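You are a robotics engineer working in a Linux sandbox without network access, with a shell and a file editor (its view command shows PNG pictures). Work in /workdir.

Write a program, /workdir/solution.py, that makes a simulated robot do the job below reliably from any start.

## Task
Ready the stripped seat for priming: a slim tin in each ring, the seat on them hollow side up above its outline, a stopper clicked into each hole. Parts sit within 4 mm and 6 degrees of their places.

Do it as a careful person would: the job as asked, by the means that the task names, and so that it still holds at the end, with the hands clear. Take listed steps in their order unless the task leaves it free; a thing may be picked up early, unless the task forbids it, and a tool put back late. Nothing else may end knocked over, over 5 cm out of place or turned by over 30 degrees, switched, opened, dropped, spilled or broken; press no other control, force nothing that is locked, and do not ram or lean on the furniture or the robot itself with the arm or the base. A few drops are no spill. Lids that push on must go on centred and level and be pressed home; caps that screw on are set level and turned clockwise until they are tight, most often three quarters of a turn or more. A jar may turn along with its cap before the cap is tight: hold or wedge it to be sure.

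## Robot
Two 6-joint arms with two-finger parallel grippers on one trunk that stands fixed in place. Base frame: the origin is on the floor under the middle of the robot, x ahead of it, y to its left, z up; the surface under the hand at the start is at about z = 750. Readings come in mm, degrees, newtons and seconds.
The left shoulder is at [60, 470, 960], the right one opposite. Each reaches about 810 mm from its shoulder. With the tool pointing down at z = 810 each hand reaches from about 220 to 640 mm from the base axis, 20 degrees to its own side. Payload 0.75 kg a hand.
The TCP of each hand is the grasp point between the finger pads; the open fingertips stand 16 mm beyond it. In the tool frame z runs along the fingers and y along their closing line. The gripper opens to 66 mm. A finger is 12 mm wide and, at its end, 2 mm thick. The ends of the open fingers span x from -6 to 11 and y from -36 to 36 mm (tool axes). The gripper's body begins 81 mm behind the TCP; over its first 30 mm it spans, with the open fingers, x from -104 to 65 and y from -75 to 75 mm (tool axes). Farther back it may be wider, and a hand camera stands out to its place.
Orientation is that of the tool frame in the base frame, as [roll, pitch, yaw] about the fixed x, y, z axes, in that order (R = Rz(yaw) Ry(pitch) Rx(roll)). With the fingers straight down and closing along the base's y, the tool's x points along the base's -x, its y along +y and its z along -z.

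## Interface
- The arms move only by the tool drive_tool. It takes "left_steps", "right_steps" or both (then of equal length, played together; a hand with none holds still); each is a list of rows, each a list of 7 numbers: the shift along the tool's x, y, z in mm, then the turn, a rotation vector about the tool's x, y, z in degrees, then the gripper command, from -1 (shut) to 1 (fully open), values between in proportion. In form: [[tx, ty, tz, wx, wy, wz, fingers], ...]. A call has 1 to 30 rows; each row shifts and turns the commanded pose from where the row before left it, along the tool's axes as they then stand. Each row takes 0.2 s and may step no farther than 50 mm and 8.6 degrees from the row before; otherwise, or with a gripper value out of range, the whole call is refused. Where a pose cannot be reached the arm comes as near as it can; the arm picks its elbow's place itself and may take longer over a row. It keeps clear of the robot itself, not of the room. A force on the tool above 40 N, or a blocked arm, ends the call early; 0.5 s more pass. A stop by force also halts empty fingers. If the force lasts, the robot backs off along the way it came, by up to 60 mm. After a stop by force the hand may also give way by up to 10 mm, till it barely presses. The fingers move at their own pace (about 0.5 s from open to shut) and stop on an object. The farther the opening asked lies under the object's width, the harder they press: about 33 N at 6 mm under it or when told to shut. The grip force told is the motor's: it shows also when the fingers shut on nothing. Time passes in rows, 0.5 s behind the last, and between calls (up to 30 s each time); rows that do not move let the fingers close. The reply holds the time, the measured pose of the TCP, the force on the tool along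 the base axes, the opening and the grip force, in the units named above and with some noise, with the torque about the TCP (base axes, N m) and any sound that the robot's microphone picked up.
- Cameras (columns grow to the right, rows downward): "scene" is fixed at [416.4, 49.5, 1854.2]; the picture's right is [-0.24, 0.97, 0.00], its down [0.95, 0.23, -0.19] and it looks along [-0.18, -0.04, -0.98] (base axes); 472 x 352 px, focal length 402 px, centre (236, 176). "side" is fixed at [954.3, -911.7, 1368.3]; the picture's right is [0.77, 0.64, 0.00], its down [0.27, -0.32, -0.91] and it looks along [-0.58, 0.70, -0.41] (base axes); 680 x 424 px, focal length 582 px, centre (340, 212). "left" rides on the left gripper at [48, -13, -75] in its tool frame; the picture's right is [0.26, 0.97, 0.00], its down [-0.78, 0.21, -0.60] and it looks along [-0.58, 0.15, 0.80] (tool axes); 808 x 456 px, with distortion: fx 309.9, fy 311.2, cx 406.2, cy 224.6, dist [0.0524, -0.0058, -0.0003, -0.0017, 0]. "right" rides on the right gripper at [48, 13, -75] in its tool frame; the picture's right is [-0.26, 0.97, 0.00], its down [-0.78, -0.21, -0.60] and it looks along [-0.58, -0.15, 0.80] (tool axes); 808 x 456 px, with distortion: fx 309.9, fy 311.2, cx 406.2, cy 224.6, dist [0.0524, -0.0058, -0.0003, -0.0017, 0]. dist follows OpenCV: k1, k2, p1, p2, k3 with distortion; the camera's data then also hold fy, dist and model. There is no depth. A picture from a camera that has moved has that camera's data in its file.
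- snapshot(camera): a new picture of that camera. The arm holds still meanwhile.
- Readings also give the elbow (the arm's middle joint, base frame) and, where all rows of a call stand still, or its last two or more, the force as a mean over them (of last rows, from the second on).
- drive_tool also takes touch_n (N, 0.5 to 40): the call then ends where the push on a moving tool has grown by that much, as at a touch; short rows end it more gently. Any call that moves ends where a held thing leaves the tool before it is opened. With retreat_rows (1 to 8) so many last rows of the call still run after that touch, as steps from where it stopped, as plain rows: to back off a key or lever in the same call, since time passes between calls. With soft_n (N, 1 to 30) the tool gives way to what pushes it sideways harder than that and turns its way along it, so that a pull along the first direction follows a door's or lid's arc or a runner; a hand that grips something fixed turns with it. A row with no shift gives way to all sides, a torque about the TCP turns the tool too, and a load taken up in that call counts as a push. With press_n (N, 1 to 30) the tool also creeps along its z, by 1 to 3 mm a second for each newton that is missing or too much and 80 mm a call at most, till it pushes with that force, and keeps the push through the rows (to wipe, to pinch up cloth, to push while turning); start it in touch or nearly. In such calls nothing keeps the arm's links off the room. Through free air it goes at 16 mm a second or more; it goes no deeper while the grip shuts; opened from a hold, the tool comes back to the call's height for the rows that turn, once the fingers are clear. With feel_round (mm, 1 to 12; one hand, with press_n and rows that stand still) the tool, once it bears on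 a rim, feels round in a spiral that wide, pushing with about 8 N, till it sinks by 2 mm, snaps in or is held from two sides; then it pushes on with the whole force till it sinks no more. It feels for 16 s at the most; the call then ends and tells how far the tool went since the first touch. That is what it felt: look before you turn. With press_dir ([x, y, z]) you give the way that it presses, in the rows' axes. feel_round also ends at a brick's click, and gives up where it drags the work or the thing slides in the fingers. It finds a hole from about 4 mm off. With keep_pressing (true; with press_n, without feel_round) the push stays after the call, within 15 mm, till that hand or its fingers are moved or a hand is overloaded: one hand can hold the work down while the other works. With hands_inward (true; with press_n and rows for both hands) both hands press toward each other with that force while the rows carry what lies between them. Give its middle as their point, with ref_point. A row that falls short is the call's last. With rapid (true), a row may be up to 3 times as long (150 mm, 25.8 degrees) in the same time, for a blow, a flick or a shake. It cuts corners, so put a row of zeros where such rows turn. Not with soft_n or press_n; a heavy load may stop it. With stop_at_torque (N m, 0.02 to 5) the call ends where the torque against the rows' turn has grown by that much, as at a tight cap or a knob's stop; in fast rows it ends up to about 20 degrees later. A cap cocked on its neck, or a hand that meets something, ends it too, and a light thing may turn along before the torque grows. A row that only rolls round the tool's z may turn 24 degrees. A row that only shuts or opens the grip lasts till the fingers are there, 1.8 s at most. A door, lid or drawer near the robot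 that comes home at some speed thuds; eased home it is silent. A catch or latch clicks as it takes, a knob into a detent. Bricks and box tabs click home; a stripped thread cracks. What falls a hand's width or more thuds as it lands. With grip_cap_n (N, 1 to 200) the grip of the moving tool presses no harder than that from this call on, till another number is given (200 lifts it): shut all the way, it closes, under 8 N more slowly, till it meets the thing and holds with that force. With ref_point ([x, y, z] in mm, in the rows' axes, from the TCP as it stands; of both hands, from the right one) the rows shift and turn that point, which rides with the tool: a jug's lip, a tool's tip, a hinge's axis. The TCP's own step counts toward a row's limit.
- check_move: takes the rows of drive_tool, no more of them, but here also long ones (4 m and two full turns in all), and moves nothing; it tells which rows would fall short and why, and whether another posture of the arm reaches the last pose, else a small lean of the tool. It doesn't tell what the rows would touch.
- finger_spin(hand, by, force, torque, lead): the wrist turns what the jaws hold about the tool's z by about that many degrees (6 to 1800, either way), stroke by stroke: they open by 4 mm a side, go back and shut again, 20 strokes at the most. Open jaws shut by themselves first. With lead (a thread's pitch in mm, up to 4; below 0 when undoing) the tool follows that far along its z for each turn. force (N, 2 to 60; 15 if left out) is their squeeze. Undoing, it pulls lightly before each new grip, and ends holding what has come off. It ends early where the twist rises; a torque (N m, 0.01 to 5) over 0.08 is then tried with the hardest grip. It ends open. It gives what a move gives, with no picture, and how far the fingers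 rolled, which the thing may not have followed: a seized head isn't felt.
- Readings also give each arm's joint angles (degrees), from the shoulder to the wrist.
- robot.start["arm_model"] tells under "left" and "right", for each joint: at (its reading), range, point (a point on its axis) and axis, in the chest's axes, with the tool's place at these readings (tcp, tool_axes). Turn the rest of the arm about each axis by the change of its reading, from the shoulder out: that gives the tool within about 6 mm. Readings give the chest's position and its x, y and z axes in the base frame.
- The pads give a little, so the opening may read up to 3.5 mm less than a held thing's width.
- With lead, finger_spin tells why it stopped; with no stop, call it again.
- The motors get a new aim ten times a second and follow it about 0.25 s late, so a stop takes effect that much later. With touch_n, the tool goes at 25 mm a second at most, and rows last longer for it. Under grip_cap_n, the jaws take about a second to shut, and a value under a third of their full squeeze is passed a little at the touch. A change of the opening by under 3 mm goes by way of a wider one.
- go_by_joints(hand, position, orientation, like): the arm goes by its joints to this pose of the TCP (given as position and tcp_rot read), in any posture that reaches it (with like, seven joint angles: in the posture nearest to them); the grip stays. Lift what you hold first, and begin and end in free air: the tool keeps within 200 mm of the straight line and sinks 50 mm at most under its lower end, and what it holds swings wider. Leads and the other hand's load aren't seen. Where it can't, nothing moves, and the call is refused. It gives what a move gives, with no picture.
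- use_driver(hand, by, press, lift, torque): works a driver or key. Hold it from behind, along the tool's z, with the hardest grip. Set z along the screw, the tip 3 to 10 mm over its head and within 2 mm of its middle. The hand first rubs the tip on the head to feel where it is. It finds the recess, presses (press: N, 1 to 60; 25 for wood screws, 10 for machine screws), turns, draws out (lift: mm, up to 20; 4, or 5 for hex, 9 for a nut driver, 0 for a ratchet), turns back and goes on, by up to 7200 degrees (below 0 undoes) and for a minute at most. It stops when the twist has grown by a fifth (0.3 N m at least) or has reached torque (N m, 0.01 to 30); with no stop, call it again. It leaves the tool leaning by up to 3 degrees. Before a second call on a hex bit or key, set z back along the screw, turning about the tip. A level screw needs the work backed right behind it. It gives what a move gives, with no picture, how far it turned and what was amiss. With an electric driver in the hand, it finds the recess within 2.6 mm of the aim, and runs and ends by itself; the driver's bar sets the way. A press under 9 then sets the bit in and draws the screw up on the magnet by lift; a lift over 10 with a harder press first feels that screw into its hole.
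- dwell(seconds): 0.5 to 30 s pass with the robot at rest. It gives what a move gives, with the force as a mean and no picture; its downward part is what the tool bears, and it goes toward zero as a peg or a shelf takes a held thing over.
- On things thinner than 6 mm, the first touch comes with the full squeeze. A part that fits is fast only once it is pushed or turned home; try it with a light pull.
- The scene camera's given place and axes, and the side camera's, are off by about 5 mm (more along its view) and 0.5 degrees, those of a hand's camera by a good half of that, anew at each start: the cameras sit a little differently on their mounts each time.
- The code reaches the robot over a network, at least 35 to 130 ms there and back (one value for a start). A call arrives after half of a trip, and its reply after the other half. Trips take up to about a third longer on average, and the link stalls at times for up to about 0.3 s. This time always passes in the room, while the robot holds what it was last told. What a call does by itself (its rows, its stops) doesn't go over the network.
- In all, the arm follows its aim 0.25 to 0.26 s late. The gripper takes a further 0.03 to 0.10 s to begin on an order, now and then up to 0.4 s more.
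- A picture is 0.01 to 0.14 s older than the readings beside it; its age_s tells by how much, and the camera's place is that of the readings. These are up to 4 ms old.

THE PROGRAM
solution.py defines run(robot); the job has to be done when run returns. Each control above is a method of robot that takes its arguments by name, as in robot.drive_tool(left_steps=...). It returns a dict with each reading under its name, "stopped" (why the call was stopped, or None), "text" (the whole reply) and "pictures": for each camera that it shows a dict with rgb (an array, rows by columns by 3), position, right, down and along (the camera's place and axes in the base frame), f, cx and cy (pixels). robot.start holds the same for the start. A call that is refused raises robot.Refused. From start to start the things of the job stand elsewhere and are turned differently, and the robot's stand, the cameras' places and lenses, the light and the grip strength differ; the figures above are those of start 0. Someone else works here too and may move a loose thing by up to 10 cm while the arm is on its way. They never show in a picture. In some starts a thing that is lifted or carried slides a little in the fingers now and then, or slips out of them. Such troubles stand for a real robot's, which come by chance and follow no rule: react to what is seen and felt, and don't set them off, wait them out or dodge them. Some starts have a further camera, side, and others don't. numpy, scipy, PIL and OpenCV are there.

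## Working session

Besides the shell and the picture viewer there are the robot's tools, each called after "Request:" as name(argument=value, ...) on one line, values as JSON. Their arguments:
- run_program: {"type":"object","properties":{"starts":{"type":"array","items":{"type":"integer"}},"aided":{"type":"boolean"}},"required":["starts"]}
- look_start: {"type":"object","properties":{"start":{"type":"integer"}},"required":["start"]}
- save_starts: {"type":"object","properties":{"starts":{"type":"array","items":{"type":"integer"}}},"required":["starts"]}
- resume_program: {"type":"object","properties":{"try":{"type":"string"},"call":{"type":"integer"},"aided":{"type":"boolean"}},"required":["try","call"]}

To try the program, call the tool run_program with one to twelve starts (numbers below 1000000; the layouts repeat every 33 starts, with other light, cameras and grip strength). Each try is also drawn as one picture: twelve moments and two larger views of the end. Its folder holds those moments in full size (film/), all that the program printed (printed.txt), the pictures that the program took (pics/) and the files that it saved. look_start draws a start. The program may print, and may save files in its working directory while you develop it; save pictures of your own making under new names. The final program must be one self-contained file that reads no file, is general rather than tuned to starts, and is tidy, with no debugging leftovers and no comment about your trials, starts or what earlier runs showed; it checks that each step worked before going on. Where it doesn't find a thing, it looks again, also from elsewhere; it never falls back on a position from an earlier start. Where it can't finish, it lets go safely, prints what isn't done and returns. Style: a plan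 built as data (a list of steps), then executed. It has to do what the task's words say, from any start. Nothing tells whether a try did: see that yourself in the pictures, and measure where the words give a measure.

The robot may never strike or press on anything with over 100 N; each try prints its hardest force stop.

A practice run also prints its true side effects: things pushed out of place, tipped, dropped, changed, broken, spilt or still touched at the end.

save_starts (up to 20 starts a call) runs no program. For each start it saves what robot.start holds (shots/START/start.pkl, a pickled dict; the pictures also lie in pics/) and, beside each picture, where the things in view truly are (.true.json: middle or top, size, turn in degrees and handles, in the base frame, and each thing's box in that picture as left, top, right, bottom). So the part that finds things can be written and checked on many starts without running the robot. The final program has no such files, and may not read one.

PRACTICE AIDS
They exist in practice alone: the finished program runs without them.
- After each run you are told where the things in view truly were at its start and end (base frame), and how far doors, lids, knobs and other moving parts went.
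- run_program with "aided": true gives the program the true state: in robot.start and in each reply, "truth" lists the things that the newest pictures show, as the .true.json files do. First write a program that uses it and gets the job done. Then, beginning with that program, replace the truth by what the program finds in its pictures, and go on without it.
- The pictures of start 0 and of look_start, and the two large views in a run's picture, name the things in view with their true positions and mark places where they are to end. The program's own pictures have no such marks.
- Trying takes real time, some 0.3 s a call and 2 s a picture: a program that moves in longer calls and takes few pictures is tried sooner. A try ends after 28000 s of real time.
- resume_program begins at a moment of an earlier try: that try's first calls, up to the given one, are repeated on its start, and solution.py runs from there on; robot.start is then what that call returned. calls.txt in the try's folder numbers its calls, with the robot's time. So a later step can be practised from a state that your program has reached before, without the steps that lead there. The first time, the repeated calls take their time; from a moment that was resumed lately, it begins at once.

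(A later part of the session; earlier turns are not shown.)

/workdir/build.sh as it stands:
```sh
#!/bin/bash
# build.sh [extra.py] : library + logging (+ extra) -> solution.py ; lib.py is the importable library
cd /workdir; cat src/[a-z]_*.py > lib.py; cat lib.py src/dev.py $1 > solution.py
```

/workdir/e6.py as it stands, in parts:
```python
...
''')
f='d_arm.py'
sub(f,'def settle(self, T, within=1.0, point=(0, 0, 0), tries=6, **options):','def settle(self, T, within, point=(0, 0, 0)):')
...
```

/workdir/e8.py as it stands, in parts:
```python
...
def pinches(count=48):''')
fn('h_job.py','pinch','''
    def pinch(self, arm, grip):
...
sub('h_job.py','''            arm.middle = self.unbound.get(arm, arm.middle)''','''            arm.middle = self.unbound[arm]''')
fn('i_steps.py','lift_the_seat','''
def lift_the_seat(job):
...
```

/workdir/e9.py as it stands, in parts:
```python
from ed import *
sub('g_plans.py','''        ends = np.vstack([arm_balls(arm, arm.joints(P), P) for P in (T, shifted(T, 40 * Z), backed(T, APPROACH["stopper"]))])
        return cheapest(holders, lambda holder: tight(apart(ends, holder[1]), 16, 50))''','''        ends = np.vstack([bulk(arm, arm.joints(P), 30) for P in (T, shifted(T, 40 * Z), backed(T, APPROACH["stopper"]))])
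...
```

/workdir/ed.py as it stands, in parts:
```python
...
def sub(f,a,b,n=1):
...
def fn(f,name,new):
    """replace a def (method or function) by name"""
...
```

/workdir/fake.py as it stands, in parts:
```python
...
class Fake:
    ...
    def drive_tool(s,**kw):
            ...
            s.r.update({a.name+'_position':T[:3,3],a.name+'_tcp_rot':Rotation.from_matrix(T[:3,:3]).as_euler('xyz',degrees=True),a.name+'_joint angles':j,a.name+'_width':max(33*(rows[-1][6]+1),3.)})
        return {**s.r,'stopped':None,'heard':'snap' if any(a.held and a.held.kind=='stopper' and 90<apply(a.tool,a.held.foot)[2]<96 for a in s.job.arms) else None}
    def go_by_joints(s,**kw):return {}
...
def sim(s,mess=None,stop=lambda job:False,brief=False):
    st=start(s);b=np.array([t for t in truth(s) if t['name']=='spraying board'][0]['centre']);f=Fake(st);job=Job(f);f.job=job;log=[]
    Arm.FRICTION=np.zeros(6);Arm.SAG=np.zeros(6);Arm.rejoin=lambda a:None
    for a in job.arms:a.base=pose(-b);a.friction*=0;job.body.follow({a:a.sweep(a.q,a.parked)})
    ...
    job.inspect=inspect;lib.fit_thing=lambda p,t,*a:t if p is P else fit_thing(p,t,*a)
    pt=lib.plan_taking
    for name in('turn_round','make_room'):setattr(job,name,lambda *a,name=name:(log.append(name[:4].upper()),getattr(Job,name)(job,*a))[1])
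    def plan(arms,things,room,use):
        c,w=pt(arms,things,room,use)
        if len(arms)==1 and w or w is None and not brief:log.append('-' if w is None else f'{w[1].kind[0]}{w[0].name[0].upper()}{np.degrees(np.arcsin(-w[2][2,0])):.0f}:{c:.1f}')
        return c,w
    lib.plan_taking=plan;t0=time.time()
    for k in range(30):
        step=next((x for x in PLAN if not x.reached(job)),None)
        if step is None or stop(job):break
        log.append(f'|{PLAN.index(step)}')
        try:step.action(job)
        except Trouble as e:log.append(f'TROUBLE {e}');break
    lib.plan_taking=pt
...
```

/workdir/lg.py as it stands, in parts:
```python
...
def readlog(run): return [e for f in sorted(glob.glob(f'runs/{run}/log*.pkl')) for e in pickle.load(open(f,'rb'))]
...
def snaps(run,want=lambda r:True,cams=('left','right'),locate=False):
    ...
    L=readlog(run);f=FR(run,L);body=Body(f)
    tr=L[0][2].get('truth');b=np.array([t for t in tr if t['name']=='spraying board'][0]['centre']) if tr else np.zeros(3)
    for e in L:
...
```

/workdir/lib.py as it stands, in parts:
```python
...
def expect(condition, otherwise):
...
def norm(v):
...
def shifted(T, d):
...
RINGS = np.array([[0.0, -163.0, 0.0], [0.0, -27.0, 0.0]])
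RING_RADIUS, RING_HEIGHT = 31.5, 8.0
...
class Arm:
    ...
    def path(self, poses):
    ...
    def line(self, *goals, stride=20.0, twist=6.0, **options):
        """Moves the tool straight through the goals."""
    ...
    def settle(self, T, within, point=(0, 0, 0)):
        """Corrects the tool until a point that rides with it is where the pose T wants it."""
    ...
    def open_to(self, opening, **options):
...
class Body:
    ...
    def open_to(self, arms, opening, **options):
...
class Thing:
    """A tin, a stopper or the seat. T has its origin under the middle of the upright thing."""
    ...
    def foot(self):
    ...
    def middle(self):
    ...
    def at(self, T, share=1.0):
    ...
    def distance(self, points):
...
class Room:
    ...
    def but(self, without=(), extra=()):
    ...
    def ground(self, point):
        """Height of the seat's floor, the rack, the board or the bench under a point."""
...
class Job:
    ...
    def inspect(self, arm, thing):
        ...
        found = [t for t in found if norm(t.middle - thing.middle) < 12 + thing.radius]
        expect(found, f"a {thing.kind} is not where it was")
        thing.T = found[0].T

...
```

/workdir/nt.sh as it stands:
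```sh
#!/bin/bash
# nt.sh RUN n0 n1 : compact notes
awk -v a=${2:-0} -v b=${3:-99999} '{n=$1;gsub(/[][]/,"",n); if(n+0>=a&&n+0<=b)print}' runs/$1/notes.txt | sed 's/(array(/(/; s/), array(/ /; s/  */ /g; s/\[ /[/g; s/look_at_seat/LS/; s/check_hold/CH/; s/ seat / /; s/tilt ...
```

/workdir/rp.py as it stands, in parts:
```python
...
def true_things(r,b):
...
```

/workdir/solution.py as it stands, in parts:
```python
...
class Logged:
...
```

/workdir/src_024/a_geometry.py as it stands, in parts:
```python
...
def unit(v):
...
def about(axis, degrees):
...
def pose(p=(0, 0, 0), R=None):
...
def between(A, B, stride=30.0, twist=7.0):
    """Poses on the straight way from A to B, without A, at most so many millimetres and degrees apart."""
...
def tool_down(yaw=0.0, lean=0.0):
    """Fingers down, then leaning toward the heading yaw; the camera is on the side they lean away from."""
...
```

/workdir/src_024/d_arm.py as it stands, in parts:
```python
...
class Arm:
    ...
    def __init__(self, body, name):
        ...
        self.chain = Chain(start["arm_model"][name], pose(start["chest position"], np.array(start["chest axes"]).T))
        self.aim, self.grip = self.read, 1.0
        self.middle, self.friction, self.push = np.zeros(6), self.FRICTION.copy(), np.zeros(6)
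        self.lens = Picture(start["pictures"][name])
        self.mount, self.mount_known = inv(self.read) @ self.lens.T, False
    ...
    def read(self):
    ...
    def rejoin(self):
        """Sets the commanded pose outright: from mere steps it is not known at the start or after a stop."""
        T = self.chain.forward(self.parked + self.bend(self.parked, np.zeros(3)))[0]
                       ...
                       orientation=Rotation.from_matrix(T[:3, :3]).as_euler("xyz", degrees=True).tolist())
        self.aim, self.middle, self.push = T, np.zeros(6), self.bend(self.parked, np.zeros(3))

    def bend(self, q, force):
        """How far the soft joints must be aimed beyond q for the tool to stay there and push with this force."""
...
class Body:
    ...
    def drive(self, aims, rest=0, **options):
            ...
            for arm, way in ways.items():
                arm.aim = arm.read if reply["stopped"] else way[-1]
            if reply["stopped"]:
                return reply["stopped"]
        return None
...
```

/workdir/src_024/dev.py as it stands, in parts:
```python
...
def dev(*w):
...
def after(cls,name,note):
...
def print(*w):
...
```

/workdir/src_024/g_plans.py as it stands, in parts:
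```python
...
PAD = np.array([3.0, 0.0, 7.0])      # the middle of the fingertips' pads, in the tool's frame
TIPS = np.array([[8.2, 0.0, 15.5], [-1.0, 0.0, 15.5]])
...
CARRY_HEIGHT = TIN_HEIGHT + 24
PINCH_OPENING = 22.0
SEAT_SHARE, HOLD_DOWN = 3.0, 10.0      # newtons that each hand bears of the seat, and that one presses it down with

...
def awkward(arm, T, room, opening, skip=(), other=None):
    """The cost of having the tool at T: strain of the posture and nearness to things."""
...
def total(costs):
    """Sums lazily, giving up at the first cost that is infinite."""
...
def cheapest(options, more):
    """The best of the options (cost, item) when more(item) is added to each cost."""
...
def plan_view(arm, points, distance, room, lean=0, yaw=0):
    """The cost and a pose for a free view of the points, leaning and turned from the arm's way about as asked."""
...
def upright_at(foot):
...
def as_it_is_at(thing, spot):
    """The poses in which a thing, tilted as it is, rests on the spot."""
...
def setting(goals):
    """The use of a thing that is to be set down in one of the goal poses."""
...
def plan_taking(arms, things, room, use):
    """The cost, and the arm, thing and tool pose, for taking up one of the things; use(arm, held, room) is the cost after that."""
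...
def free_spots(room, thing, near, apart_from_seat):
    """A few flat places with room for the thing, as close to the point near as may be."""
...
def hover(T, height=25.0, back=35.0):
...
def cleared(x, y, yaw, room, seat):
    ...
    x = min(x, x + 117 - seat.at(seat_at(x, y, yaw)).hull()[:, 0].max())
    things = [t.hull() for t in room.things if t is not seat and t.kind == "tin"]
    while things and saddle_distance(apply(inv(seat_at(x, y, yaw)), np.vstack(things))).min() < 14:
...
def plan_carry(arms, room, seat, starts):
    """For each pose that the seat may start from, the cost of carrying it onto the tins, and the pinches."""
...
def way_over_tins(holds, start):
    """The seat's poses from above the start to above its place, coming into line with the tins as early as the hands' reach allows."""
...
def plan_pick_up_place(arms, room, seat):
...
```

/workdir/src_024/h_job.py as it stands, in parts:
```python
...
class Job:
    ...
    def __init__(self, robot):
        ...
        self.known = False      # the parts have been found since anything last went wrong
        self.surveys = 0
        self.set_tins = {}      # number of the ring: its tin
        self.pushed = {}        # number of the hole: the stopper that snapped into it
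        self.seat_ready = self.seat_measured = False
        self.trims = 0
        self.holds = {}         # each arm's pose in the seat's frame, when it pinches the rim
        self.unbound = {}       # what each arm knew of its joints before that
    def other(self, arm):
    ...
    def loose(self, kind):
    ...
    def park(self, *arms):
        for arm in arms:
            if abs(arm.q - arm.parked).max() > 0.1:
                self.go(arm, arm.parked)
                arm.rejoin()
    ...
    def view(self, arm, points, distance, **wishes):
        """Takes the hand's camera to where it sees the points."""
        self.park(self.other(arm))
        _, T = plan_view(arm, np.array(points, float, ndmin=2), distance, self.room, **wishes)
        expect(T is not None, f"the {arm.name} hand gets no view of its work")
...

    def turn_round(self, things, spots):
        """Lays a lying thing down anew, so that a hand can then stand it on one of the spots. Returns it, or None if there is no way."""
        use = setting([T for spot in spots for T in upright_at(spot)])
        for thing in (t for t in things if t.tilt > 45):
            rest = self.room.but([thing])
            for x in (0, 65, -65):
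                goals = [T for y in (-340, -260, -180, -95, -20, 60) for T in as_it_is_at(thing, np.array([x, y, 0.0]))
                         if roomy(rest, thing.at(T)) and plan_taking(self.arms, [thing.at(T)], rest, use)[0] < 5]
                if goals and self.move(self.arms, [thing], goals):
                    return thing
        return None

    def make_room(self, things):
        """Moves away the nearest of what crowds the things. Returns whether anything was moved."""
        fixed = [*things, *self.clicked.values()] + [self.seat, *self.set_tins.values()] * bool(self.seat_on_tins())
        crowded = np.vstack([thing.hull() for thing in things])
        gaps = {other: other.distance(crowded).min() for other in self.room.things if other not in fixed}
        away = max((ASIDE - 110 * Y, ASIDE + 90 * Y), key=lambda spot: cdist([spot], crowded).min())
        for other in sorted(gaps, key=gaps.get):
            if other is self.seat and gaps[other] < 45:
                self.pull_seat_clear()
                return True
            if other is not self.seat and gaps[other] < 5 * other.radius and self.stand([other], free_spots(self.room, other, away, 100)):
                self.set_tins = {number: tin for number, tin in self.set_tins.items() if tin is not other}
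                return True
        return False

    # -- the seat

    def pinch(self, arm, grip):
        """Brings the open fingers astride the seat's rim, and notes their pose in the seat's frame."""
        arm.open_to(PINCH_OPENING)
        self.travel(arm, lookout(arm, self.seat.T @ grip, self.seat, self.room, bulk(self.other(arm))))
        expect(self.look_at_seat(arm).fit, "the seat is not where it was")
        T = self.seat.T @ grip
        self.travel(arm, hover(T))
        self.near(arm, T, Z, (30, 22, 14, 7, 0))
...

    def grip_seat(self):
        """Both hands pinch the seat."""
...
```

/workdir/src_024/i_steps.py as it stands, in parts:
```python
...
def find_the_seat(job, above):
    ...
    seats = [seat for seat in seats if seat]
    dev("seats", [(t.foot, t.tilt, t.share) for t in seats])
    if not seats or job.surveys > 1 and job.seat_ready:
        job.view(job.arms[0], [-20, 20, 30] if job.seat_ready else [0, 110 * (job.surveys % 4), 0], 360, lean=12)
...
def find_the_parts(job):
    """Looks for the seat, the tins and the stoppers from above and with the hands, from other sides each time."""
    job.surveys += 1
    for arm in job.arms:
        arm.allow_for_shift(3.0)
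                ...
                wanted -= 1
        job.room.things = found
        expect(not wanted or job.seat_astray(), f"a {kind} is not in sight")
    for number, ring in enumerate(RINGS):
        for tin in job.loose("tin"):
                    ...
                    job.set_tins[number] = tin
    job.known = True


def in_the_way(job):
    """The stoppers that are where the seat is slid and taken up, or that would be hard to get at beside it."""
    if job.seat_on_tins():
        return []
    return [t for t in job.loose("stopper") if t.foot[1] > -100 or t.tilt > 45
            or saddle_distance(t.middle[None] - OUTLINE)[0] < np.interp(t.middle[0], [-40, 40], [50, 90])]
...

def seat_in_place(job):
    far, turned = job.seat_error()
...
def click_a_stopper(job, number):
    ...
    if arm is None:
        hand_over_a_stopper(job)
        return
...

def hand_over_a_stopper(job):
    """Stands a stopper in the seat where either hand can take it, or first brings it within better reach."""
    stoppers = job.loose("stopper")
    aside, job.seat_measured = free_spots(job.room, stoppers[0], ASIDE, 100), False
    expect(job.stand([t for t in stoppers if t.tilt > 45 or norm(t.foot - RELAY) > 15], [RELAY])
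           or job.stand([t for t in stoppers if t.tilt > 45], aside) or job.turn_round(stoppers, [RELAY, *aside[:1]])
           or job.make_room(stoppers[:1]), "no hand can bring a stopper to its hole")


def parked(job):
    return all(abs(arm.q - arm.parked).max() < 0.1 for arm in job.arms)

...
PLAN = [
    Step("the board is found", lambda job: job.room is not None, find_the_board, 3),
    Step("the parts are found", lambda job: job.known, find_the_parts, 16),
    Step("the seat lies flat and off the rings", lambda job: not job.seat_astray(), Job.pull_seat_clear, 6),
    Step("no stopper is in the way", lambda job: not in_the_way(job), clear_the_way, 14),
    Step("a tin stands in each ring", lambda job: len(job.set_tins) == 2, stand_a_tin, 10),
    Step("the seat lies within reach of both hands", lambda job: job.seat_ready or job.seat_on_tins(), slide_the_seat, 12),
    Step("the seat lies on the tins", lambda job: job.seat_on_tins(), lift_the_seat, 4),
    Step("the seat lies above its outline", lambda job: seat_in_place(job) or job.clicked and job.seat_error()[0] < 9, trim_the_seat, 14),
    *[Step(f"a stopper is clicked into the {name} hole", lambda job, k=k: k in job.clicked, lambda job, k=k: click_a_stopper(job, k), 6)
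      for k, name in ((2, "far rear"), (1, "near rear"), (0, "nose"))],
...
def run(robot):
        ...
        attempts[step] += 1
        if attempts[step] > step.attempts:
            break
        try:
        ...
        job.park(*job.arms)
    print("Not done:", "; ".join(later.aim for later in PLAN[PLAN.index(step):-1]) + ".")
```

```bash
cd /workdir && cat > w6.py <<'EOF'
"""w6.py PREFIX: for each 'not where it was', how far the things truly moved just before"""
from lg import *
import sys,os
for run in sorted(os.path.basename(p) for p in glob.glob('runs/'+sys.argv[1]+'*')):
    ns=[int(l[1:l.index(']')]) for l in open(f'runs/{run}/notes.txt') if 'PRINT' in l and 'not where' in l]
    if not ns:continue
    L=readlog(run);b=np.array([t for t in L[0][2]['truth'] if t['name']=='spraying board'][0]['centre'])
    for n in ns:
        r=[e[2] for e in L if e[0]=='snap' and e[2]['n']<=n][-1];T=true_things(r,b)
        off=[(k[:2],Thing(k,P).middle.round(),round(min([norm(t.middle-Thing(k,P).middle) for t in T if t.kind==k]+[999]))) for k,P in r['things']]
        print(run,n,r['tag'].split('/')[-2:],[o for o in off if o[2]>3])
EOF
python w6.py 024 | cut -c1-200; ./nt.sh 024_start70 385 450 | cut -c1-150
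```

```text
024_start41 129 ['take', 'look'] [('ti', array([ -24., -504.,   36.]), 84)]
024_start70 293 ['take', 'look'] [('st', array([  46., -456.,    3.]), 50)]
024_start73 381 ['take', 'look'] [('st', array([ -39., -490.,    4.]), 63)]
024_start96 124 ['take', 'look'] [('ti', array([  34., -501.,   37.]), 76)]
[386] LS left [-1.2 -85.9 100. ] yaw -2.4 | err [-0.2 0.1 -0. ] yaw -1.0 ([0, 135] [0., 52.]))
[391] LS right [-0.1 -85.2 100. ] yaw -1.5 | err [0.9 0.8 -0. ] yaw -1.0 ([0, 72] [0., 55.]))
[391] CH right [4.2 -0.1 10.4] axis [-63.9 -2.1 -76.9] w 11.90 0.80 st [-56.1 -21. 153. ] | err [0.9 0. 0. ] tilt 1
[396] click_a_st/push_in/slide STOP None HEARD snap
[396] push 0 0 [-0.7 -0.4 7.2] [-0.4 0.4 0.3] True
[402] LS right [-0.3 -85.6 100. ] yaw -1.5 | err [0.7 0.4 -0. ] yaw -1.0 ([3, 80] [100., 68.]))
[402] == a st is clicked into the nose hole clock 701.60 [-0. 0.1 0.1 0.2 0.1 0. 1. 0.6] [0.1 -0.1 -0.1 -0.1 -0. 0.4 1.1 0.6]
[407] inspect right st [-0.7 -472. -3.4] tilt 91 | err [0.3 1. -1.4] tilt 92
[419] CH right [4.5 -0.1 9.6] axis [-96.6 -1.9 -25.9] w 12.20 0.71 st [-0.9 -472.4 34.5] tilt 91 | err [1.1 0.6 -2.5] tilt 92
[419] PRINT Not yet so that a st is clicked into the nose hole: the st cannot be set down as it is held.
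[425] CH right [4.4 -0.1 9.8] axis [-96.6 -2.1 -25.9] w 12.10 0.74 st [-0.8 -470.1 35.9] tilt 91 | err [1.2 -0.1 -3.1] tilt 91
[428] CH right [4.4 -0.1 9.9] axis [-96.6 -2.3 -25.6] w 12.10 0.73 st [-0.1 -470.8 14.4] tilt 91 | err [0.9 0.2 -2.6] tilt 91
[434] == the parts are found clock 747.70 [0. 0. 0. 0. 0. 0. 1. 0.5] [0. -0.4 0. -0. 0. 0. 1.2 0.4]
[437] seats [([-1. , -96.8, 3.7]), 0.8116173636159664, np.float64(0.4307692307692308)), (array([0.1, -85.3, 90.1]), 1.3685772273342947, np.float64(0.6
```

```bash
cd /workdir && cat > w7.py <<'EOF'
"""w7.py PREFIX: moments when a tin or stopper that was standing is first seen lying"""
from lg import *
import sys,os
for run in sorted(os.path.basename(p) for p in glob.glob('runs/'+sys.argv[1]+'*')):
    L=readlog(run);b=np.array([t for t in L[0][2]['truth'] if t['name']=='spraying board'][0]['centre']);prev=true_things(L[0][2],b);pn=0;out=[]
    for e in L:
        if e[0]!='snap' or not e[2].get('truth'):continue
        T=true_things(e[2],b);held=[a['held'][0] for a in e[2].get('arms',[]) if a['held']]
        for k in('tin','stopper'):
            f=lambda S:[t for t in S if t.kind==k and t.t['tilt']>60]
            if len(f(T))>len(f(prev)) and len([t for t in prev if t.kind==k])>=len([t for t in T if t.kind==k]):out.append((pn,e[2]['n'],k,f(T)[-1].middle.round().astype(int).tolist(),e[2]['tag'].split('/')[-3:]))
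        prev,pn=T,e[2]['n']
    if out:print(run,*out[:3])
EOF
python w7.py 024 | cut -c1-300; python w7.py 022 | cut -c1-300
```

```text
024_start70 (290, 293, 'stopper', [-2, -473, -1], ['click_a_stopper', 'take', 'look'])
024_start73 (379, 381, 'stopper', [-4, -572, -2], ['click_a_stopper', 'take', 'look'])
024_start77 (396, 410, 'stopper', [81, -393, 7], ['find_the_parts', 'overview'])
022_start44 (295, 298, 'stopper', [5, -447, 1], ['click_a_stopper', 'take', 'look'])
022_start47 (168, 179, 'tin', [29, -339, 28], ['move', 'inspect', 'look']) (168, 179, 'stopper', [26, -382, 7], ['move', 'inspect', 'look'])
022_start55 (373, 378, 'stopper', [-78, -516, -2], ['take', 'inspect', 'look'])
022_start64 (167, 177, 'tin', [12, -108, 28], ['find_the_parts', 'overview'])
```

```bash
cd /workdir && cat > e10.py <<'EOF'
from ed import *
sub('d_arm.py','''        self.aim, self.grip = self.read, 1.0
''','''        self.aim, self.grip = self.read, 1.0
        self.adrift = True     # the commanded pose is not known exactly
''')
sub('d_arm.py','''        self.aim, self.middle, self.push = T, np.zeros(6), self.bend(self.parked, np.zeros(3))
''','''        self.aim, self.middle, self.push, self.adrift = T, np.zeros(6), self.bend(self.parked, np.zeros(3)), False
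''')
sub('d_arm.py','''from mere steps it is not known at the start or after a stop."""''','''from mere steps it is not known at the start, after a stop or after falling short."""''')
sub('d_arm.py','''                arm.aim = arm.read if reply["stopped"] else way[-1]
''','''                arm.aim = arm.read if reply["stopped"] else way[-1]
                arm.adrift |= bool(reply["stopped"]) or f"{arm.name} hand out of reach" in reply["text"]
''')
sub('h_job.py','''            if abs(arm.q - arm.parked).max() > 0.1:
                self.go(arm, arm.parked)''','''            if arm.adrift or abs(arm.q - arm.parked).max() > 0.1:
                self.go(arm, arm.parked)''')
sub('h_job.py','''        self.park(self.other(arm))
        _, T = plan_view(''','''        self.park(self.other(arm), *[arm] * arm.adrift)
        _, T = plan_view(''')
sub('h_job.py','''        self.surveys = 0
''','''        self.surveys = self.misses = 0      # searches for the parts: all, and those since the last that found every one
''')
sub('h_job.py','''        self.seat_ready = self.seat_measured = False
        self.trims''','''        self.seat_ready = self.seat_measured = False
        self.barred = False     # the seat on the tins hides a stopper, or keeps the hands from it
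        self.trims''')
fn('h_job.py','grip_seat','''
    def grip_seat(self, beside=None):
        """Both hands pinch the seat, so that they can hold it both over the tins and where it lies, or else at the pose beside."""
        self.measure_seat()
        _, grips = plan_carry(self.arms, self.room, self.seat, [self.seat.T if beside is None else beside])[0]
        self.seat_ready = grips is not None
        expect(grips, "the hands cannot both reach the seat")
        for arm, grip in zip(self.arms, grips):
            self.pinch(arm, grip)
        self.shut_on_rim(self.arms)
''')
sub('g_plans.py','''if t is not seat and t.kind == "tin"]''','''if t.kind == "tin" or t.kind == "stopper" and room.ground(t.middle) <= 0]''')
sub('i_steps.py','''    dev("seats", [(t.foot, t.tilt, t.share) for t in seats])
''','')
sub('i_steps.py','''    job.surveys += 1
''','''    job.surveys, job.misses = job.surveys + 1, job.misses + 1
''')
sub('i_steps.py','''        job.room.things = found
        expect(''','''        job.room.things = found
        job.barred = wanted > 0 and job.misses == 3 and job.seat_on_tins()
        expect(''')
sub('i_steps.py','''    job.known = True
''','''    job.known, job.misses = True, 0
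''')
sub('i_steps.py','''    if job.seat_on_tins():
        return []
    return [t for t in job.loose("stopper")''','''    return [t for t in job.loose("stopper")''')
sub('i_steps.py','''def seat_in_place(job):''','''def take_the_seat_off(job):
    """Both hands carry the seat back beside the tins."""
    job.barred = False
    goal, _ = plan_pick_up_place(job.arms, job.room, job.seat)
    job.grip_seat(goal)
    start, job.known = job.seat.T, False
    job.seat_is(goal)
    job.carry(job.arms, [start, *way_over_tins(job.holds, goal)[::-1], shifted(goal, 10 * Z)], 12, force=SEAT_SHARE * Z)
    job.carry(job.arms, [shifted(goal, 10 * Z), goal], 3, force=SEAT_SHARE / 2 * Z, free=False)
    job.leave_seat(job.arms)


def seat_in_place(job):''')
fn('i_steps.py','hand_over_a_stopper','''
def hand_over_a_stopper(job):
    """Stands a stopper in the seat where either hand can take it, or first brings it within better reach."""
    stoppers = job.loose("stopper")
    aside, job.seat_measured = free_spots(job.room, stoppers[0], ASIDE, 100), False
    if not (job.stand([t for t in stoppers if t.tilt > 45 or norm(t.foot - RELAY) > 15], [RELAY])
            or job.stand([t for t in stoppers if t.tilt > 45], aside) or job.turn_round(stoppers, [RELAY, *aside[:1]])
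            or job.make_room(stoppers[:1])):
        expect(in_the_way(job), "no hand can bring a stopper to its hole")
        job.barred = True
''')
sub('i_steps.py','''    Step("the parts are found", lambda job: job.known, find_the_parts, 16),
''','''    Step("the seat bars the way to no stopper", lambda job: not job.barred, take_the_seat_off, 3),
    Step("the parts are found", lambda job: job.known, find_the_parts, 24),
''')
sub('i_steps.py','lambda job: not in_the_way(job), clear_the_way','lambda job: job.seat_on_tins() or not in_the_way(job), clear_the_way')
sub('i_steps.py','lift_the_seat, 4)','lift_the_seat, 8)')
sub('i_steps.py','slide_the_seat, 12)','slide_the_seat, 20)')
sub('i_steps.py','click_a_stopper(job, k), 6)','click_a_stopper(job, k), 9)')
sub('i_steps.py','''        if attempts[step] > step.attempts:
''','''        if attempts[step] > step.attempts or job.misses > 6:
''')
sub('i_steps.py','''    print("Not done:", "; ".join(later.aim for later in PLAN[PLAN.index(step):-1]) + ".")''','''    print("Not done:", "; ".join(step.aim for step in PLAN if job.seat is None or not step.reached(job)) + ".")''')
EOF
python e10.py && ./build.sh && sed -i "s/return {\*\*s.r,'stopped':None,/return {**s.r,'stopped':None,'text':'',/; s/Arm.rejoin=lambda a:None/Arm.rejoin=lambda a:setattr(a,'adrift',False)/" fake.py && python - <<'EOF'
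s=open('/workdir/fake.py').read()
s=s.replace("        try:step.action(job)\n","        try:\n            if step.action is find_the_parts:job.known=True\n            else:step.action(job)\n").replace("range(30):\n        step","range(45):\n        step")
open('/workdir/fake.py','w').write(s)
EOF
(timeout 560 python fl.py stopper "[4,6,9,11]" > v/fs0.txt 2>&1 &) ; timeout 560 python fl.py stopper "[5,7,8,10]" 2>&1 | cut -c1-260 | tail -8; sleep 15; cut -c1-260 v/fs0.txt | tail -8
```

```text
5 [  55. -163.    7.] 103 22 [522  70] |8 |9 sR50:2.9 |10 sR41:1.9 |11 TURN MAKE |1 |2 |4 TURN sR-39:6.3 |4 sR40:2.8 |7 |11 sR12:0.5 45s 1392
7 [ 71. -43. 103.] 81 31 [472 120] |8 |9 sR34:1.3 |8 |9 TURN MAKE |1 |2 |4 sL0:0.1 |4 sR12:0.2 |4 TURN MAKE |2 |4 TURN MAKE |2 |4 TURN MAKE |2 |4 TURN MAKE |2 |4 TURN MAKE |2 |4 TURN MAKE |2 |4 TURN MAKE |2 |4 TURN MAKE |2 |4 TURN MAKE |2 |4 TURN MAKE |2 |4 TU
8 [  88. -253.    7.] 284 23 [472  70] |8 |9 sR50:2.2 |10 sR41:1.9 |11 sR-27:3.6 22s 630
10 [-53. -19. 103.] 54 25 [572 -30] |8 |9 sR50:2.1 |10 sR24:0.9 |10 TURN sR14:3.0 |10 sR41:2.5 |11 sR-44:2.3 19s 805
4 [  2.  49. 103.] 29 23 [472  70] |8 |9 sR50:2.2 |10 sR41:1.9 |11 TURN MAKE |1 |2 |4 TURN MAKE |2 |4 TURN MAKE |2 |4 TURN MAKE |2 |4 TURN MAKE |2 |4 TURN MAKE |2 |4 TURN MAKE |2 |4 TURN MAKE |2 |4 TURN MAKE |2 |4 TURN MAKE |2 |4 TURN MAKE |2 |4 TURN MAKE |2 |
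6 [ -28. -230.    7.] 135 14 [472  70] |8 |9 sR50:2.2 |10 sR41:1.9 |11 TURN MAKE |1 |2 |4 sR-48:2.5 |7 |11 sR12:0.5 55s 1297
```

```bash
cd /workdir && grep -n "def tool_down" -A6 src/a_geometry.py && cat > e11.py <<'EOF'
from ed import *
fn('g_plans.py','roomy','''
def roomy(room, thing, level):
    """Whether a lying thing would be on flat ground at that level, clear of the rings and of other things."""
    hull = thing.hull()
    gaps = [t.distance(hull).min() for t in room.things if t.kind != "seat" or level < t.foot[2] + 1]
    gaps.append(thing.distance(RINGS + thing.radius * Z).min() - RING_RADIUS)
    return {room.ground(point) for point in hull + 10 * unit((hull - thing.middle) * [1, 1, 0]) + 3 * Z} == {level} and min(gaps) > 10


def plan_picking_out(arms, stopper, room):
    """An arm and its poses for pinching a hemmed-in stopper end to end and laying it where it can be grasped; or None."""
    def grasp_cost(T):
        return plan_taking(arms, [stopper.at(T)], rest, lambda *_: 0.0)[0]

    rest, level = room.but([stopper]), room.ground(stopper.middle)
    if grasp_cost(stopper.T) < 2:
        return None
    holds = []
    for arm, way, lean in itertools.product(arms, (90, -90), (0, 12, 24, 36, 46, -12, -24, -36)):
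        R = tool_down(np.degrees(np.arctan2(*stopper.T[1::-1, 2])) + way, lean)
        G = pose([*(stopper.middle - R @ PAD)[:2], level + 2 - (TIPS @ R.T)[:, 2].min()], R)
        holds.append((total(awkward(arm, T, rest, END_TO_END) for T in (G, hover(G))) + abs(lean) / 60, (arm, G)))
    for far, heading in itertools.product((40, 70, 100), range(0, 360, 45)):
        shift = far * about(Z, heading) @ X
        if roomy(rest, stopper.at(shifted(stopper.T, shift)), level):
            _, hold = cheapest(holds, lambda hold: total(awkward(hold[0], T, rest, END_TO_END) for T in between(
                shifted(hold[1], 16 * Z), shifted(hold[1], shift + 16 * Z), 15) + [shifted(hold[1], shift)]))
            if hold and grasp_cost(shifted(stopper.T, shift)) < 2:
                return *hold, shifted(hold[1], shift)
    return None
''')
sub('g_plans.py','''PINCH_OPENING = 22.0
''','''PINCH_OPENING, END_TO_END = 22.0, 38.0      # the hand's opening for the seat's rim, and for a stopper's length
''')
fn('h_job.py','turn_round','''
    def turn_round(self, things, spots):
        """Lays a lying thing down anew, so that a hand can then stand it on one of the spots. Returns whether it did."""
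        use = setting([T for spot in spots for T in upright_at(spot)])
        for thing in (t for t in things if t.tilt > 45):
            rest = self.room.but([thing])
            for x in (0, 65, -65):
                levels = {y: rest.ground([x, y, 200 * (thing.kind == "stopper")]) for y in (-340, -260, -180, -95, -20, 60)}
                goals = [T for y, level in levels.items() for T in as_it_is_at(thing, np.array([x, y, level]))
                         if roomy(rest, thing.at(T), level) and plan_taking(self.arms, [thing.at(T)], rest, use)[0] < 5]
                if goals and self.move(self.arms, [thing], goals):
                    return True
        return any(self.pick_out(t) for t in things if t.tilt > 45 and t.kind == "stopper")

    def pick_out(self, stopper):
        """Pinches a stopper that lies hemmed in by its ends, and lays it in the clear. Returns whether there was a way."""
        way = plan_picking_out(self.arms, stopper, self.room)
        if way is None:
            return False
        arm, start, end = way
        seen_at = stopper.middle
        self.inspect(arm, stopper)
        start = shifted(start, (stopper.middle - seen_at) * [1, 1, 0])
        arm.open_to(END_TO_END)
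        self.travel(arm, hover(start))
        self.look(arm)
        self.near(arm, start, Z, (30, 22, 14, 7, 0))
        arm.settle(start, 2, PAD)
        self.known = False
        arm.open_to(0)
        if arm.opening > 6:
            arm.line(shifted(start, 16 * Z), shifted(end, 16 * Z), end, stride=8)
        arm.open_to(END_TO_END)
        self.slide(arm, shifted(arm.tool, 25 * Z), hover(arm.tool), stride=10)
        return True
''')
EOF
python e11.py && ./build.sh && python - <<'EOF'
s=open('/workdir/fake.py').read()
s=s.replace("    pt=lib.plan_taking\n","""    pt=lib.plan_taking
    if not hasattr(lib,'ppo'):lib.ppo=lib.plan_picking_out
    def ppo(arms,t,room):
        w=lib.ppo(arms,t,room)
        if w:
            log.append(f'PICK{w[0].name[0]}{(w[2]-w[1])[:2,3].round()}');job.after=lambda:setattr(t,'T',shifted(t.T,(w[2]-w[1])[:3,3]))
        return w
    lib.plan_picking_out=ppo;job.after=None
""").replace("find_the_parts:job.known=True","find_the_parts:job.known=True;job.after and job.after();job.after=None")
open('/workdir/fake.py','w').write(s)
EOF
(timeout 570 python fl.py stopper "[4,6,9,11]" > v/fs0.txt 2>&1 &) ; timeout 560 python fl.py stopper "[5,7,12,13]" 2>&1 | cut -c1-260 | tail -8; sleep 15; cut -c1-260 v/fs0.txt | tail -8
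```

```text
114:def tool_down(yaw=0.0, lean=0.0):
115-    """Fingers down, then leaning toward the heading yaw; the camera is on the side they lean away from."""
116-    return about(Z, yaw) @ about(Y, -lean) @ np.diag([-1.0, 1.0, -1.0])
117-
                                                                                                             ~~~~~~~~~~~~~~~~~^^^^^^^^
  File "/workdir/lib.py", line 1811, in turn_round
    levels = {y: rest.ground([x, y, 200 * (thing.kind == "stopper")]) for y in (-340, -260, -180, -95, -20, 60)}
                 ~~~~~~~~~~~^^^^^^^^^^^^^^^^^^^^^^^^^^^^^^^^^^^^^^^^^
  File "/workdir/lib.py", line 965, in ground
    return 0.0 if (abs(point[:2]) < BOARD_HALF + 1).all() else BENCH
                   ~~~^^^^^^^^^^^
TypeError: bad operand type for abs(): 'list'
                                                                                                             ~~~~~~~~~~~~~~~~~^^^^^^^^
  File "/workdir/lib.py", line 1811, in turn_round
    levels = {y: rest.ground([x, y, 200 * (thing.kind == "stopper")]) for y in (-340, -260, -180, -95, -20, 60)}
                 ~~~~~~~~~~~^^^^^^^^^^^^^^^^^^^^^^^^^^^^^^^^^^^^^^^^^
  File "/workdir/lib.py", line 965, in ground
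    return 0.0 if (abs(point[:2]) < BOARD_HALF + 1).all() else BENCH
                   ~~~^^^^^^^^^^^
TypeError: bad operand type for abs(): 'list'
```

```bash
cd /workdir && grep -n "MISHAPS =" -A1 src/*.py; python - <<'EOF'
from ed import *
sub('h_job.py','''rest.ground([x, y, 200 * (thing.kind == "stopper")])''','''rest.ground(np.array([x, y, 200 * (thing.kind == "stopper")]))''')
EOF
./build.sh; (timeout 570 python fl.py stopper "[4,6,9,11]" > v/fs0.txt 2>&1 &) ; timeout 560 python fl.py stopper "[5,7,12,13]" 2>&1 | cut -c1-260 | tail -8; sleep 15; cut -c1-260 v/fs0.txt | tail -8
```

```text
src/a_geometry.py:24:MISHAPS = (Trouble, ValueError, cv2.error)      # a picture that makes no sense may upset the arithmetic
src/a_geometry.py-25-
5 [  55. -163.    7.] 103 22 [522  70] |8 |9 sR50:2.9 |10 sR41:1.9 |11 TURN MAKE |1 |2 |4 TURN sR-39:6.3 |4 sR40:2.8 |7 |11 sR12:0.5 39s 1392
7 [ 71. -43. 103.] 81 31 [472 120] |8 |9 sR34:1.3 |8 |9 TURN PICKl[-28.  28.] |2 |8 |9 sL-49:2.2 |10 sL24:0.6 |11 sR12:0.3 27s 853
12 [  80. -313.    7.] 65 20 [522 -30] |8 |9 sR41:1.9 |10 sR41:2.1 |11 TURN sR-0:2.0 |11 sR-44:2.0 21s 724
13 [ 64. -27. 103.] 94 29 [372  20] |8 |9 sL-28:3.0 |10 sR34:2.0 |11 sR-0:0.3 41s 605
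```

```bash
cd /workdir && sleep 30; cut -c1-260 v/fs0.txt | tail -8; (timeout 540 python fl.py stopper "range(14,22)" > v/fs1.txt 2>&1 &) ; timeout 530 python fl.py stopper "range(22,30)" 2>&1 | cut -c1-200 | tail -8; cut -c1-200 v/fs1.txt | tail -8
```

```text
22 [ -7.  54. 103.] 307 25 [572 -30] |8 |9 sR50:2.1 |10 sR41:2.6 |11 TURN MAKE |1 |2 |4 TURN MAKE |2 |4 TURN MAKE |2 |4 TURN MAKE |2 |4 TURN MAKE |2 |4 TURN MAKE |2 |4 TURN MAKE |2 |4 TURN MAKE |2 |4 
23 [ 28.  -7. 103.] 73 1 [472  70] |8 |9 sL-49:2.1 |10 sR41:1.9 |11 sR-0:0.3 26s 568
24 [ -17. -136.  103.] 182 12 [372  20] |8 |9 sR24:1.9 |10 sR34:2.0 |11 sR-44:2.3 56s 636
25 [ -90. -300.    7.] 132 16 [422  70] |8 |9 sR41:2.0 |10 sR34:1.9 |11 sR-28:2.9 36s 627
14 [-25. -77. 103.] 310 4 [522 -30] |8 |9 sR41:1.9 |10 sR41:2.1 |11 sR-39:3.4 25s 631
15 [  57. -242.    7.] 16 30 [372  70] |8 |9 sR41:2.0 |10 sR34:2.0 |11 TURN sR-14:3.4 |11 sR-28:2.2 82s 711
16 [ -12. -357.    7.] 125 17 [422  20] |8 |9 sR41:2.0 |10 sR41:2.0 |11 sR-28:2.9 56s 660
17 [ -61. -143.    7.] 133 24 [572  70] |8 |9 sR41:1.3 |8 |9 sL41:1.1 |10 sR41:1.9 |11 TURN MAKE |1 |2 |4 sL40:3.5 |4 sR12:0.2 |7 |11 sR12:0.8 58s 1508
18 [  39. -271.    7.] 30 29 [372  20] |8 |9 sR24:1.9 |10 sR34:2.0 |11 TURN PICKr[40.  0.] |2 |11 TURN sR-14:1.8 |11 sR-28:2.3 121s 775
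19 [  77. -274.    7.] 22 19 [422  20] |8 |9 sR41:2.0 |10 sR41:2.0 |11 TURN sR-14:1.7 |11 sR-28:2.3 59s 699
20 [  -7. -344.    7.] 188 29 [372  20] |8 |9 sR24:1.9 |10 sR34:2.0 |11 sR39:5.4 53s 652
21 [ 19. -73. 103.] 32 9 [522 120] |8 |9 TURN sR40:2.9 |8 |9 sL-40:3.1 |10 sR41:1.8 |11 sR12:0.5 21s 724
```

```bash
cd /workdir && pkill -f fl.py; cat > e12.py <<'EOF'
from ed import *
fn('g_plans.py','plan_picking_out','''
def plan_picking_out(arms, stopper, room):
    """An arm, its opening and two poses for pinching a hemmed-in stopper anyhow and laying it in the clear; or None."""
    def grasp_cost(T):
        return plan_taking(arms, [stopper.at(T)], rest, lambda *_: 0.0)[0]

    def way_cost(arm, opening, G, shift):
        poses = between(shifted(G, 16 * Z), shifted(G, shift + 16 * Z), 15) + [shifted(G, shift)]
        return total(awkward(arm, T, rest, opening) / len(poses) for T in poses)

    rest, level = room.but([stopper]), room.ground(stopper.middle)
    if grasp_cost(stopper.T) < 2:
        return None
    holds = []
    for arm, askew, lean in itertools.product(arms, range(0, 360, 30), (0, 12, 24, 36, 46, -12, -24, -36)):
        R = tool_down(np.degrees(np.arctan2(*stopper.T[1::-1, 2])) + askew, lean)
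        G = pose([*(stopper.middle - R @ PAD)[:2], level + 2 - (TIPS @ R.T)[:, 2].min()], R)
        opening = 23 + 15 * abs(np.sin(np.radians(askew)))
        cost = total(awkward(arm, T, rest, opening) for T in (G, hover(G)))
        holds.append((cost + abs(lean) / 60 + (askew % 90 > 0) / 2, (arm, opening, G)))
    for far, heading in itertools.product((40, 70, 100), range(0, 360, 45)):
        shift = far * about(Z, heading) @ X
        if roomy(rest, stopper.at(shifted(stopper.T, shift)), level):
            _, hold = cheapest(holds, lambda hold: way_cost(*hold, shift))
            if hold and grasp_cost(shifted(stopper.T, shift)) < 2:
                return *hold, shifted(hold[2], shift)
    return None
''')
sub('g_plans.py','''PINCH_OPENING, END_TO_END = 22.0, 38.0      # the hand's opening for the seat's rim, and for a stopper's length
''','''PINCH_OPENING = 22.0
''')
sub('h_job.py','arm, start, end = way','arm, opening, start, end = way')
sub('h_job.py','arm.open_to(END_TO_END)','arm.open_to(opening)',2)
sub('h_job.py','Pinches a stopper that lies hemmed in by its ends, and lays it in the clear.','Takes a stopper that lies hemmed in, and lays it in the clear.')
EOF
python e12.py; ./build.sh; sed -i 's/w\[2\]-w\[1\]/w[3]-w[2]/g' fake.py; (timeout 400 python fl.py stopper "[4,6]" > v/fs0.txt 2>&1 &) ; timeout 400 python fl.py stopper "[22,7]" 2>&1 | cut -c1-200 | tail -8; sleep 40; cut -c1-200 v/fs0.txt | tail -8
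```

```text
22 [ -7.  54. 103.] 307 25 [572 -30] |8 |9 sR50:2.1 |10 sR41:2.6 |11 TURN MAKE |1 |2 |4 TURN PICKl[-71. -71.] |2 |4 TURN sL-14:6.5 TROUBLE the stopper cannot be set down as it is held 40s 791
7 [ 71. -43. 103.] 81 31 [472 120] |8 |9 sR34:1.3 |8 |9 TURN PICKl[-28.  28.] |2 |8 |9 sL-49:2.2 |10 sL24:0.6 |11 sR12:0.3 29s 853
4 [  2.  49. 103.] 29 23 [472  70] |8 |9 sR50:2.2 |10 sR41:1.9 |11 TURN PICKl[-28. -28.] |2 |11 sL-39:3.2 |11 sR24:0.6 36s 774
6 [ -28. -230.    7.] 135 14 [472  70] |8 |9 sR50:2.2 |10 sR41:1.9 |11 TURN MAKE |1 |2 |4 sR-48:2.5 |7 |11 sR12:0.5 56s 1297
```

```bash
cd /workdir && cat > inj2.py <<'EOF'
def _rng(s,k): return np.random.default_rng(int(abs(s.start['left_position'][0])*10+abs(s.start['right_position'][1])*1000)+k)
def _stack():
    fr=sys._getframe(1);st=[]
    while fr:st.append(fr.f_code.co_name);fr=fr.f_back
    return st
_drive=Logged.__getattr__
def _get(s,name):
    f=_drive(s,name)
    if name!='drive_tool':return f
    def g(**kw):
        st=_stack();done=s.__dict__.setdefault('done',set());mode=int(_rng(s,0).integers(4))
        for a in s.job.arms:
            rows=kw.get(a.name+'_steps',[])
            if a.held and 'travel' in st and len(rows)>4 and 'let_go' not in st and a.held.kind not in done and 'plant' not in st and (
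                    a.held.kind=='stopper' and 'click_a_stopper' in st and mode>=2 or a.held.kind=='tin' and mode==3):
                done.add(a.held.kind);k=int(_rng(s,1).integers(2,len(rows))) if mode==3 else len(rows)-int(_rng(s,1).integers(1,4))
                rows=[list(r) for r in rows[:k+1]]
                for r in rows[k:]:r[6]=1 if a.held.kind=='tin' else -0.2
                dev('INJECT drop',a.held.kind,k,'of',len(kw[a.name+'_steps']));f(**{a.name+'_steps':rows})
                r=dict(f(**{a.name+'_steps':[[0,0,0,0,0,0,-1]]*3}));r['stopped']='injected';return r
        return f(**kw)
    return g
Logged.__getattr__=_get
HID=[];_way=in_the_way
def in_the_way(job): return [t for t in _way(job) if not(HID and HID[0]==1 and norm((t.foot-HID[1])[:2])<15)]
def plant(job):
    s=RB[0];mode=int(_rng(s,0).integers(4));HID[:]=[0,0]
    if mode>=2:return
    for spot in ([[50,-205,0],[-50,-205,0]],[[48,-95,0],[-55,-95,0]])[mode]:
        HID[:]=[1,np.array(spot,float)];dev('INJECT plant',spot)
        if job.stand(job.loose('stopper'),[HID[1]]):return
def after_lift(job):
    HID[0]=2
    if int(_rng(RB[0],0).integers(4))==1:job.known=False
PLAN.insert(5,Step('planted',lambda job:bool(HID),plant,1))
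PLAN.insert(9,Step('after',lambda job:HID[0]==2 if HID else False,after_lift,1))
EOF
./build.sh inj2.py && python -c "
import solution
print([s.aim[:22] for s in solution.PLAN])" && rm -rf src_025 && cp -r src src_025
```

```text
['the board is found', 'the seat bars the way ', 'the parts are found', 'the seat lies flat and', 'no stopper is in the w', 'planted', 'a tin stands in each r', 'the seat lies within r', 'the seat lies on the t', 'after', 'the seat lies above it', 'a stopper is clicked i', 'a stopper is clicked i', 'a stopper is clicked i', 'the seat still lies ab', 'the hands are clear']
```

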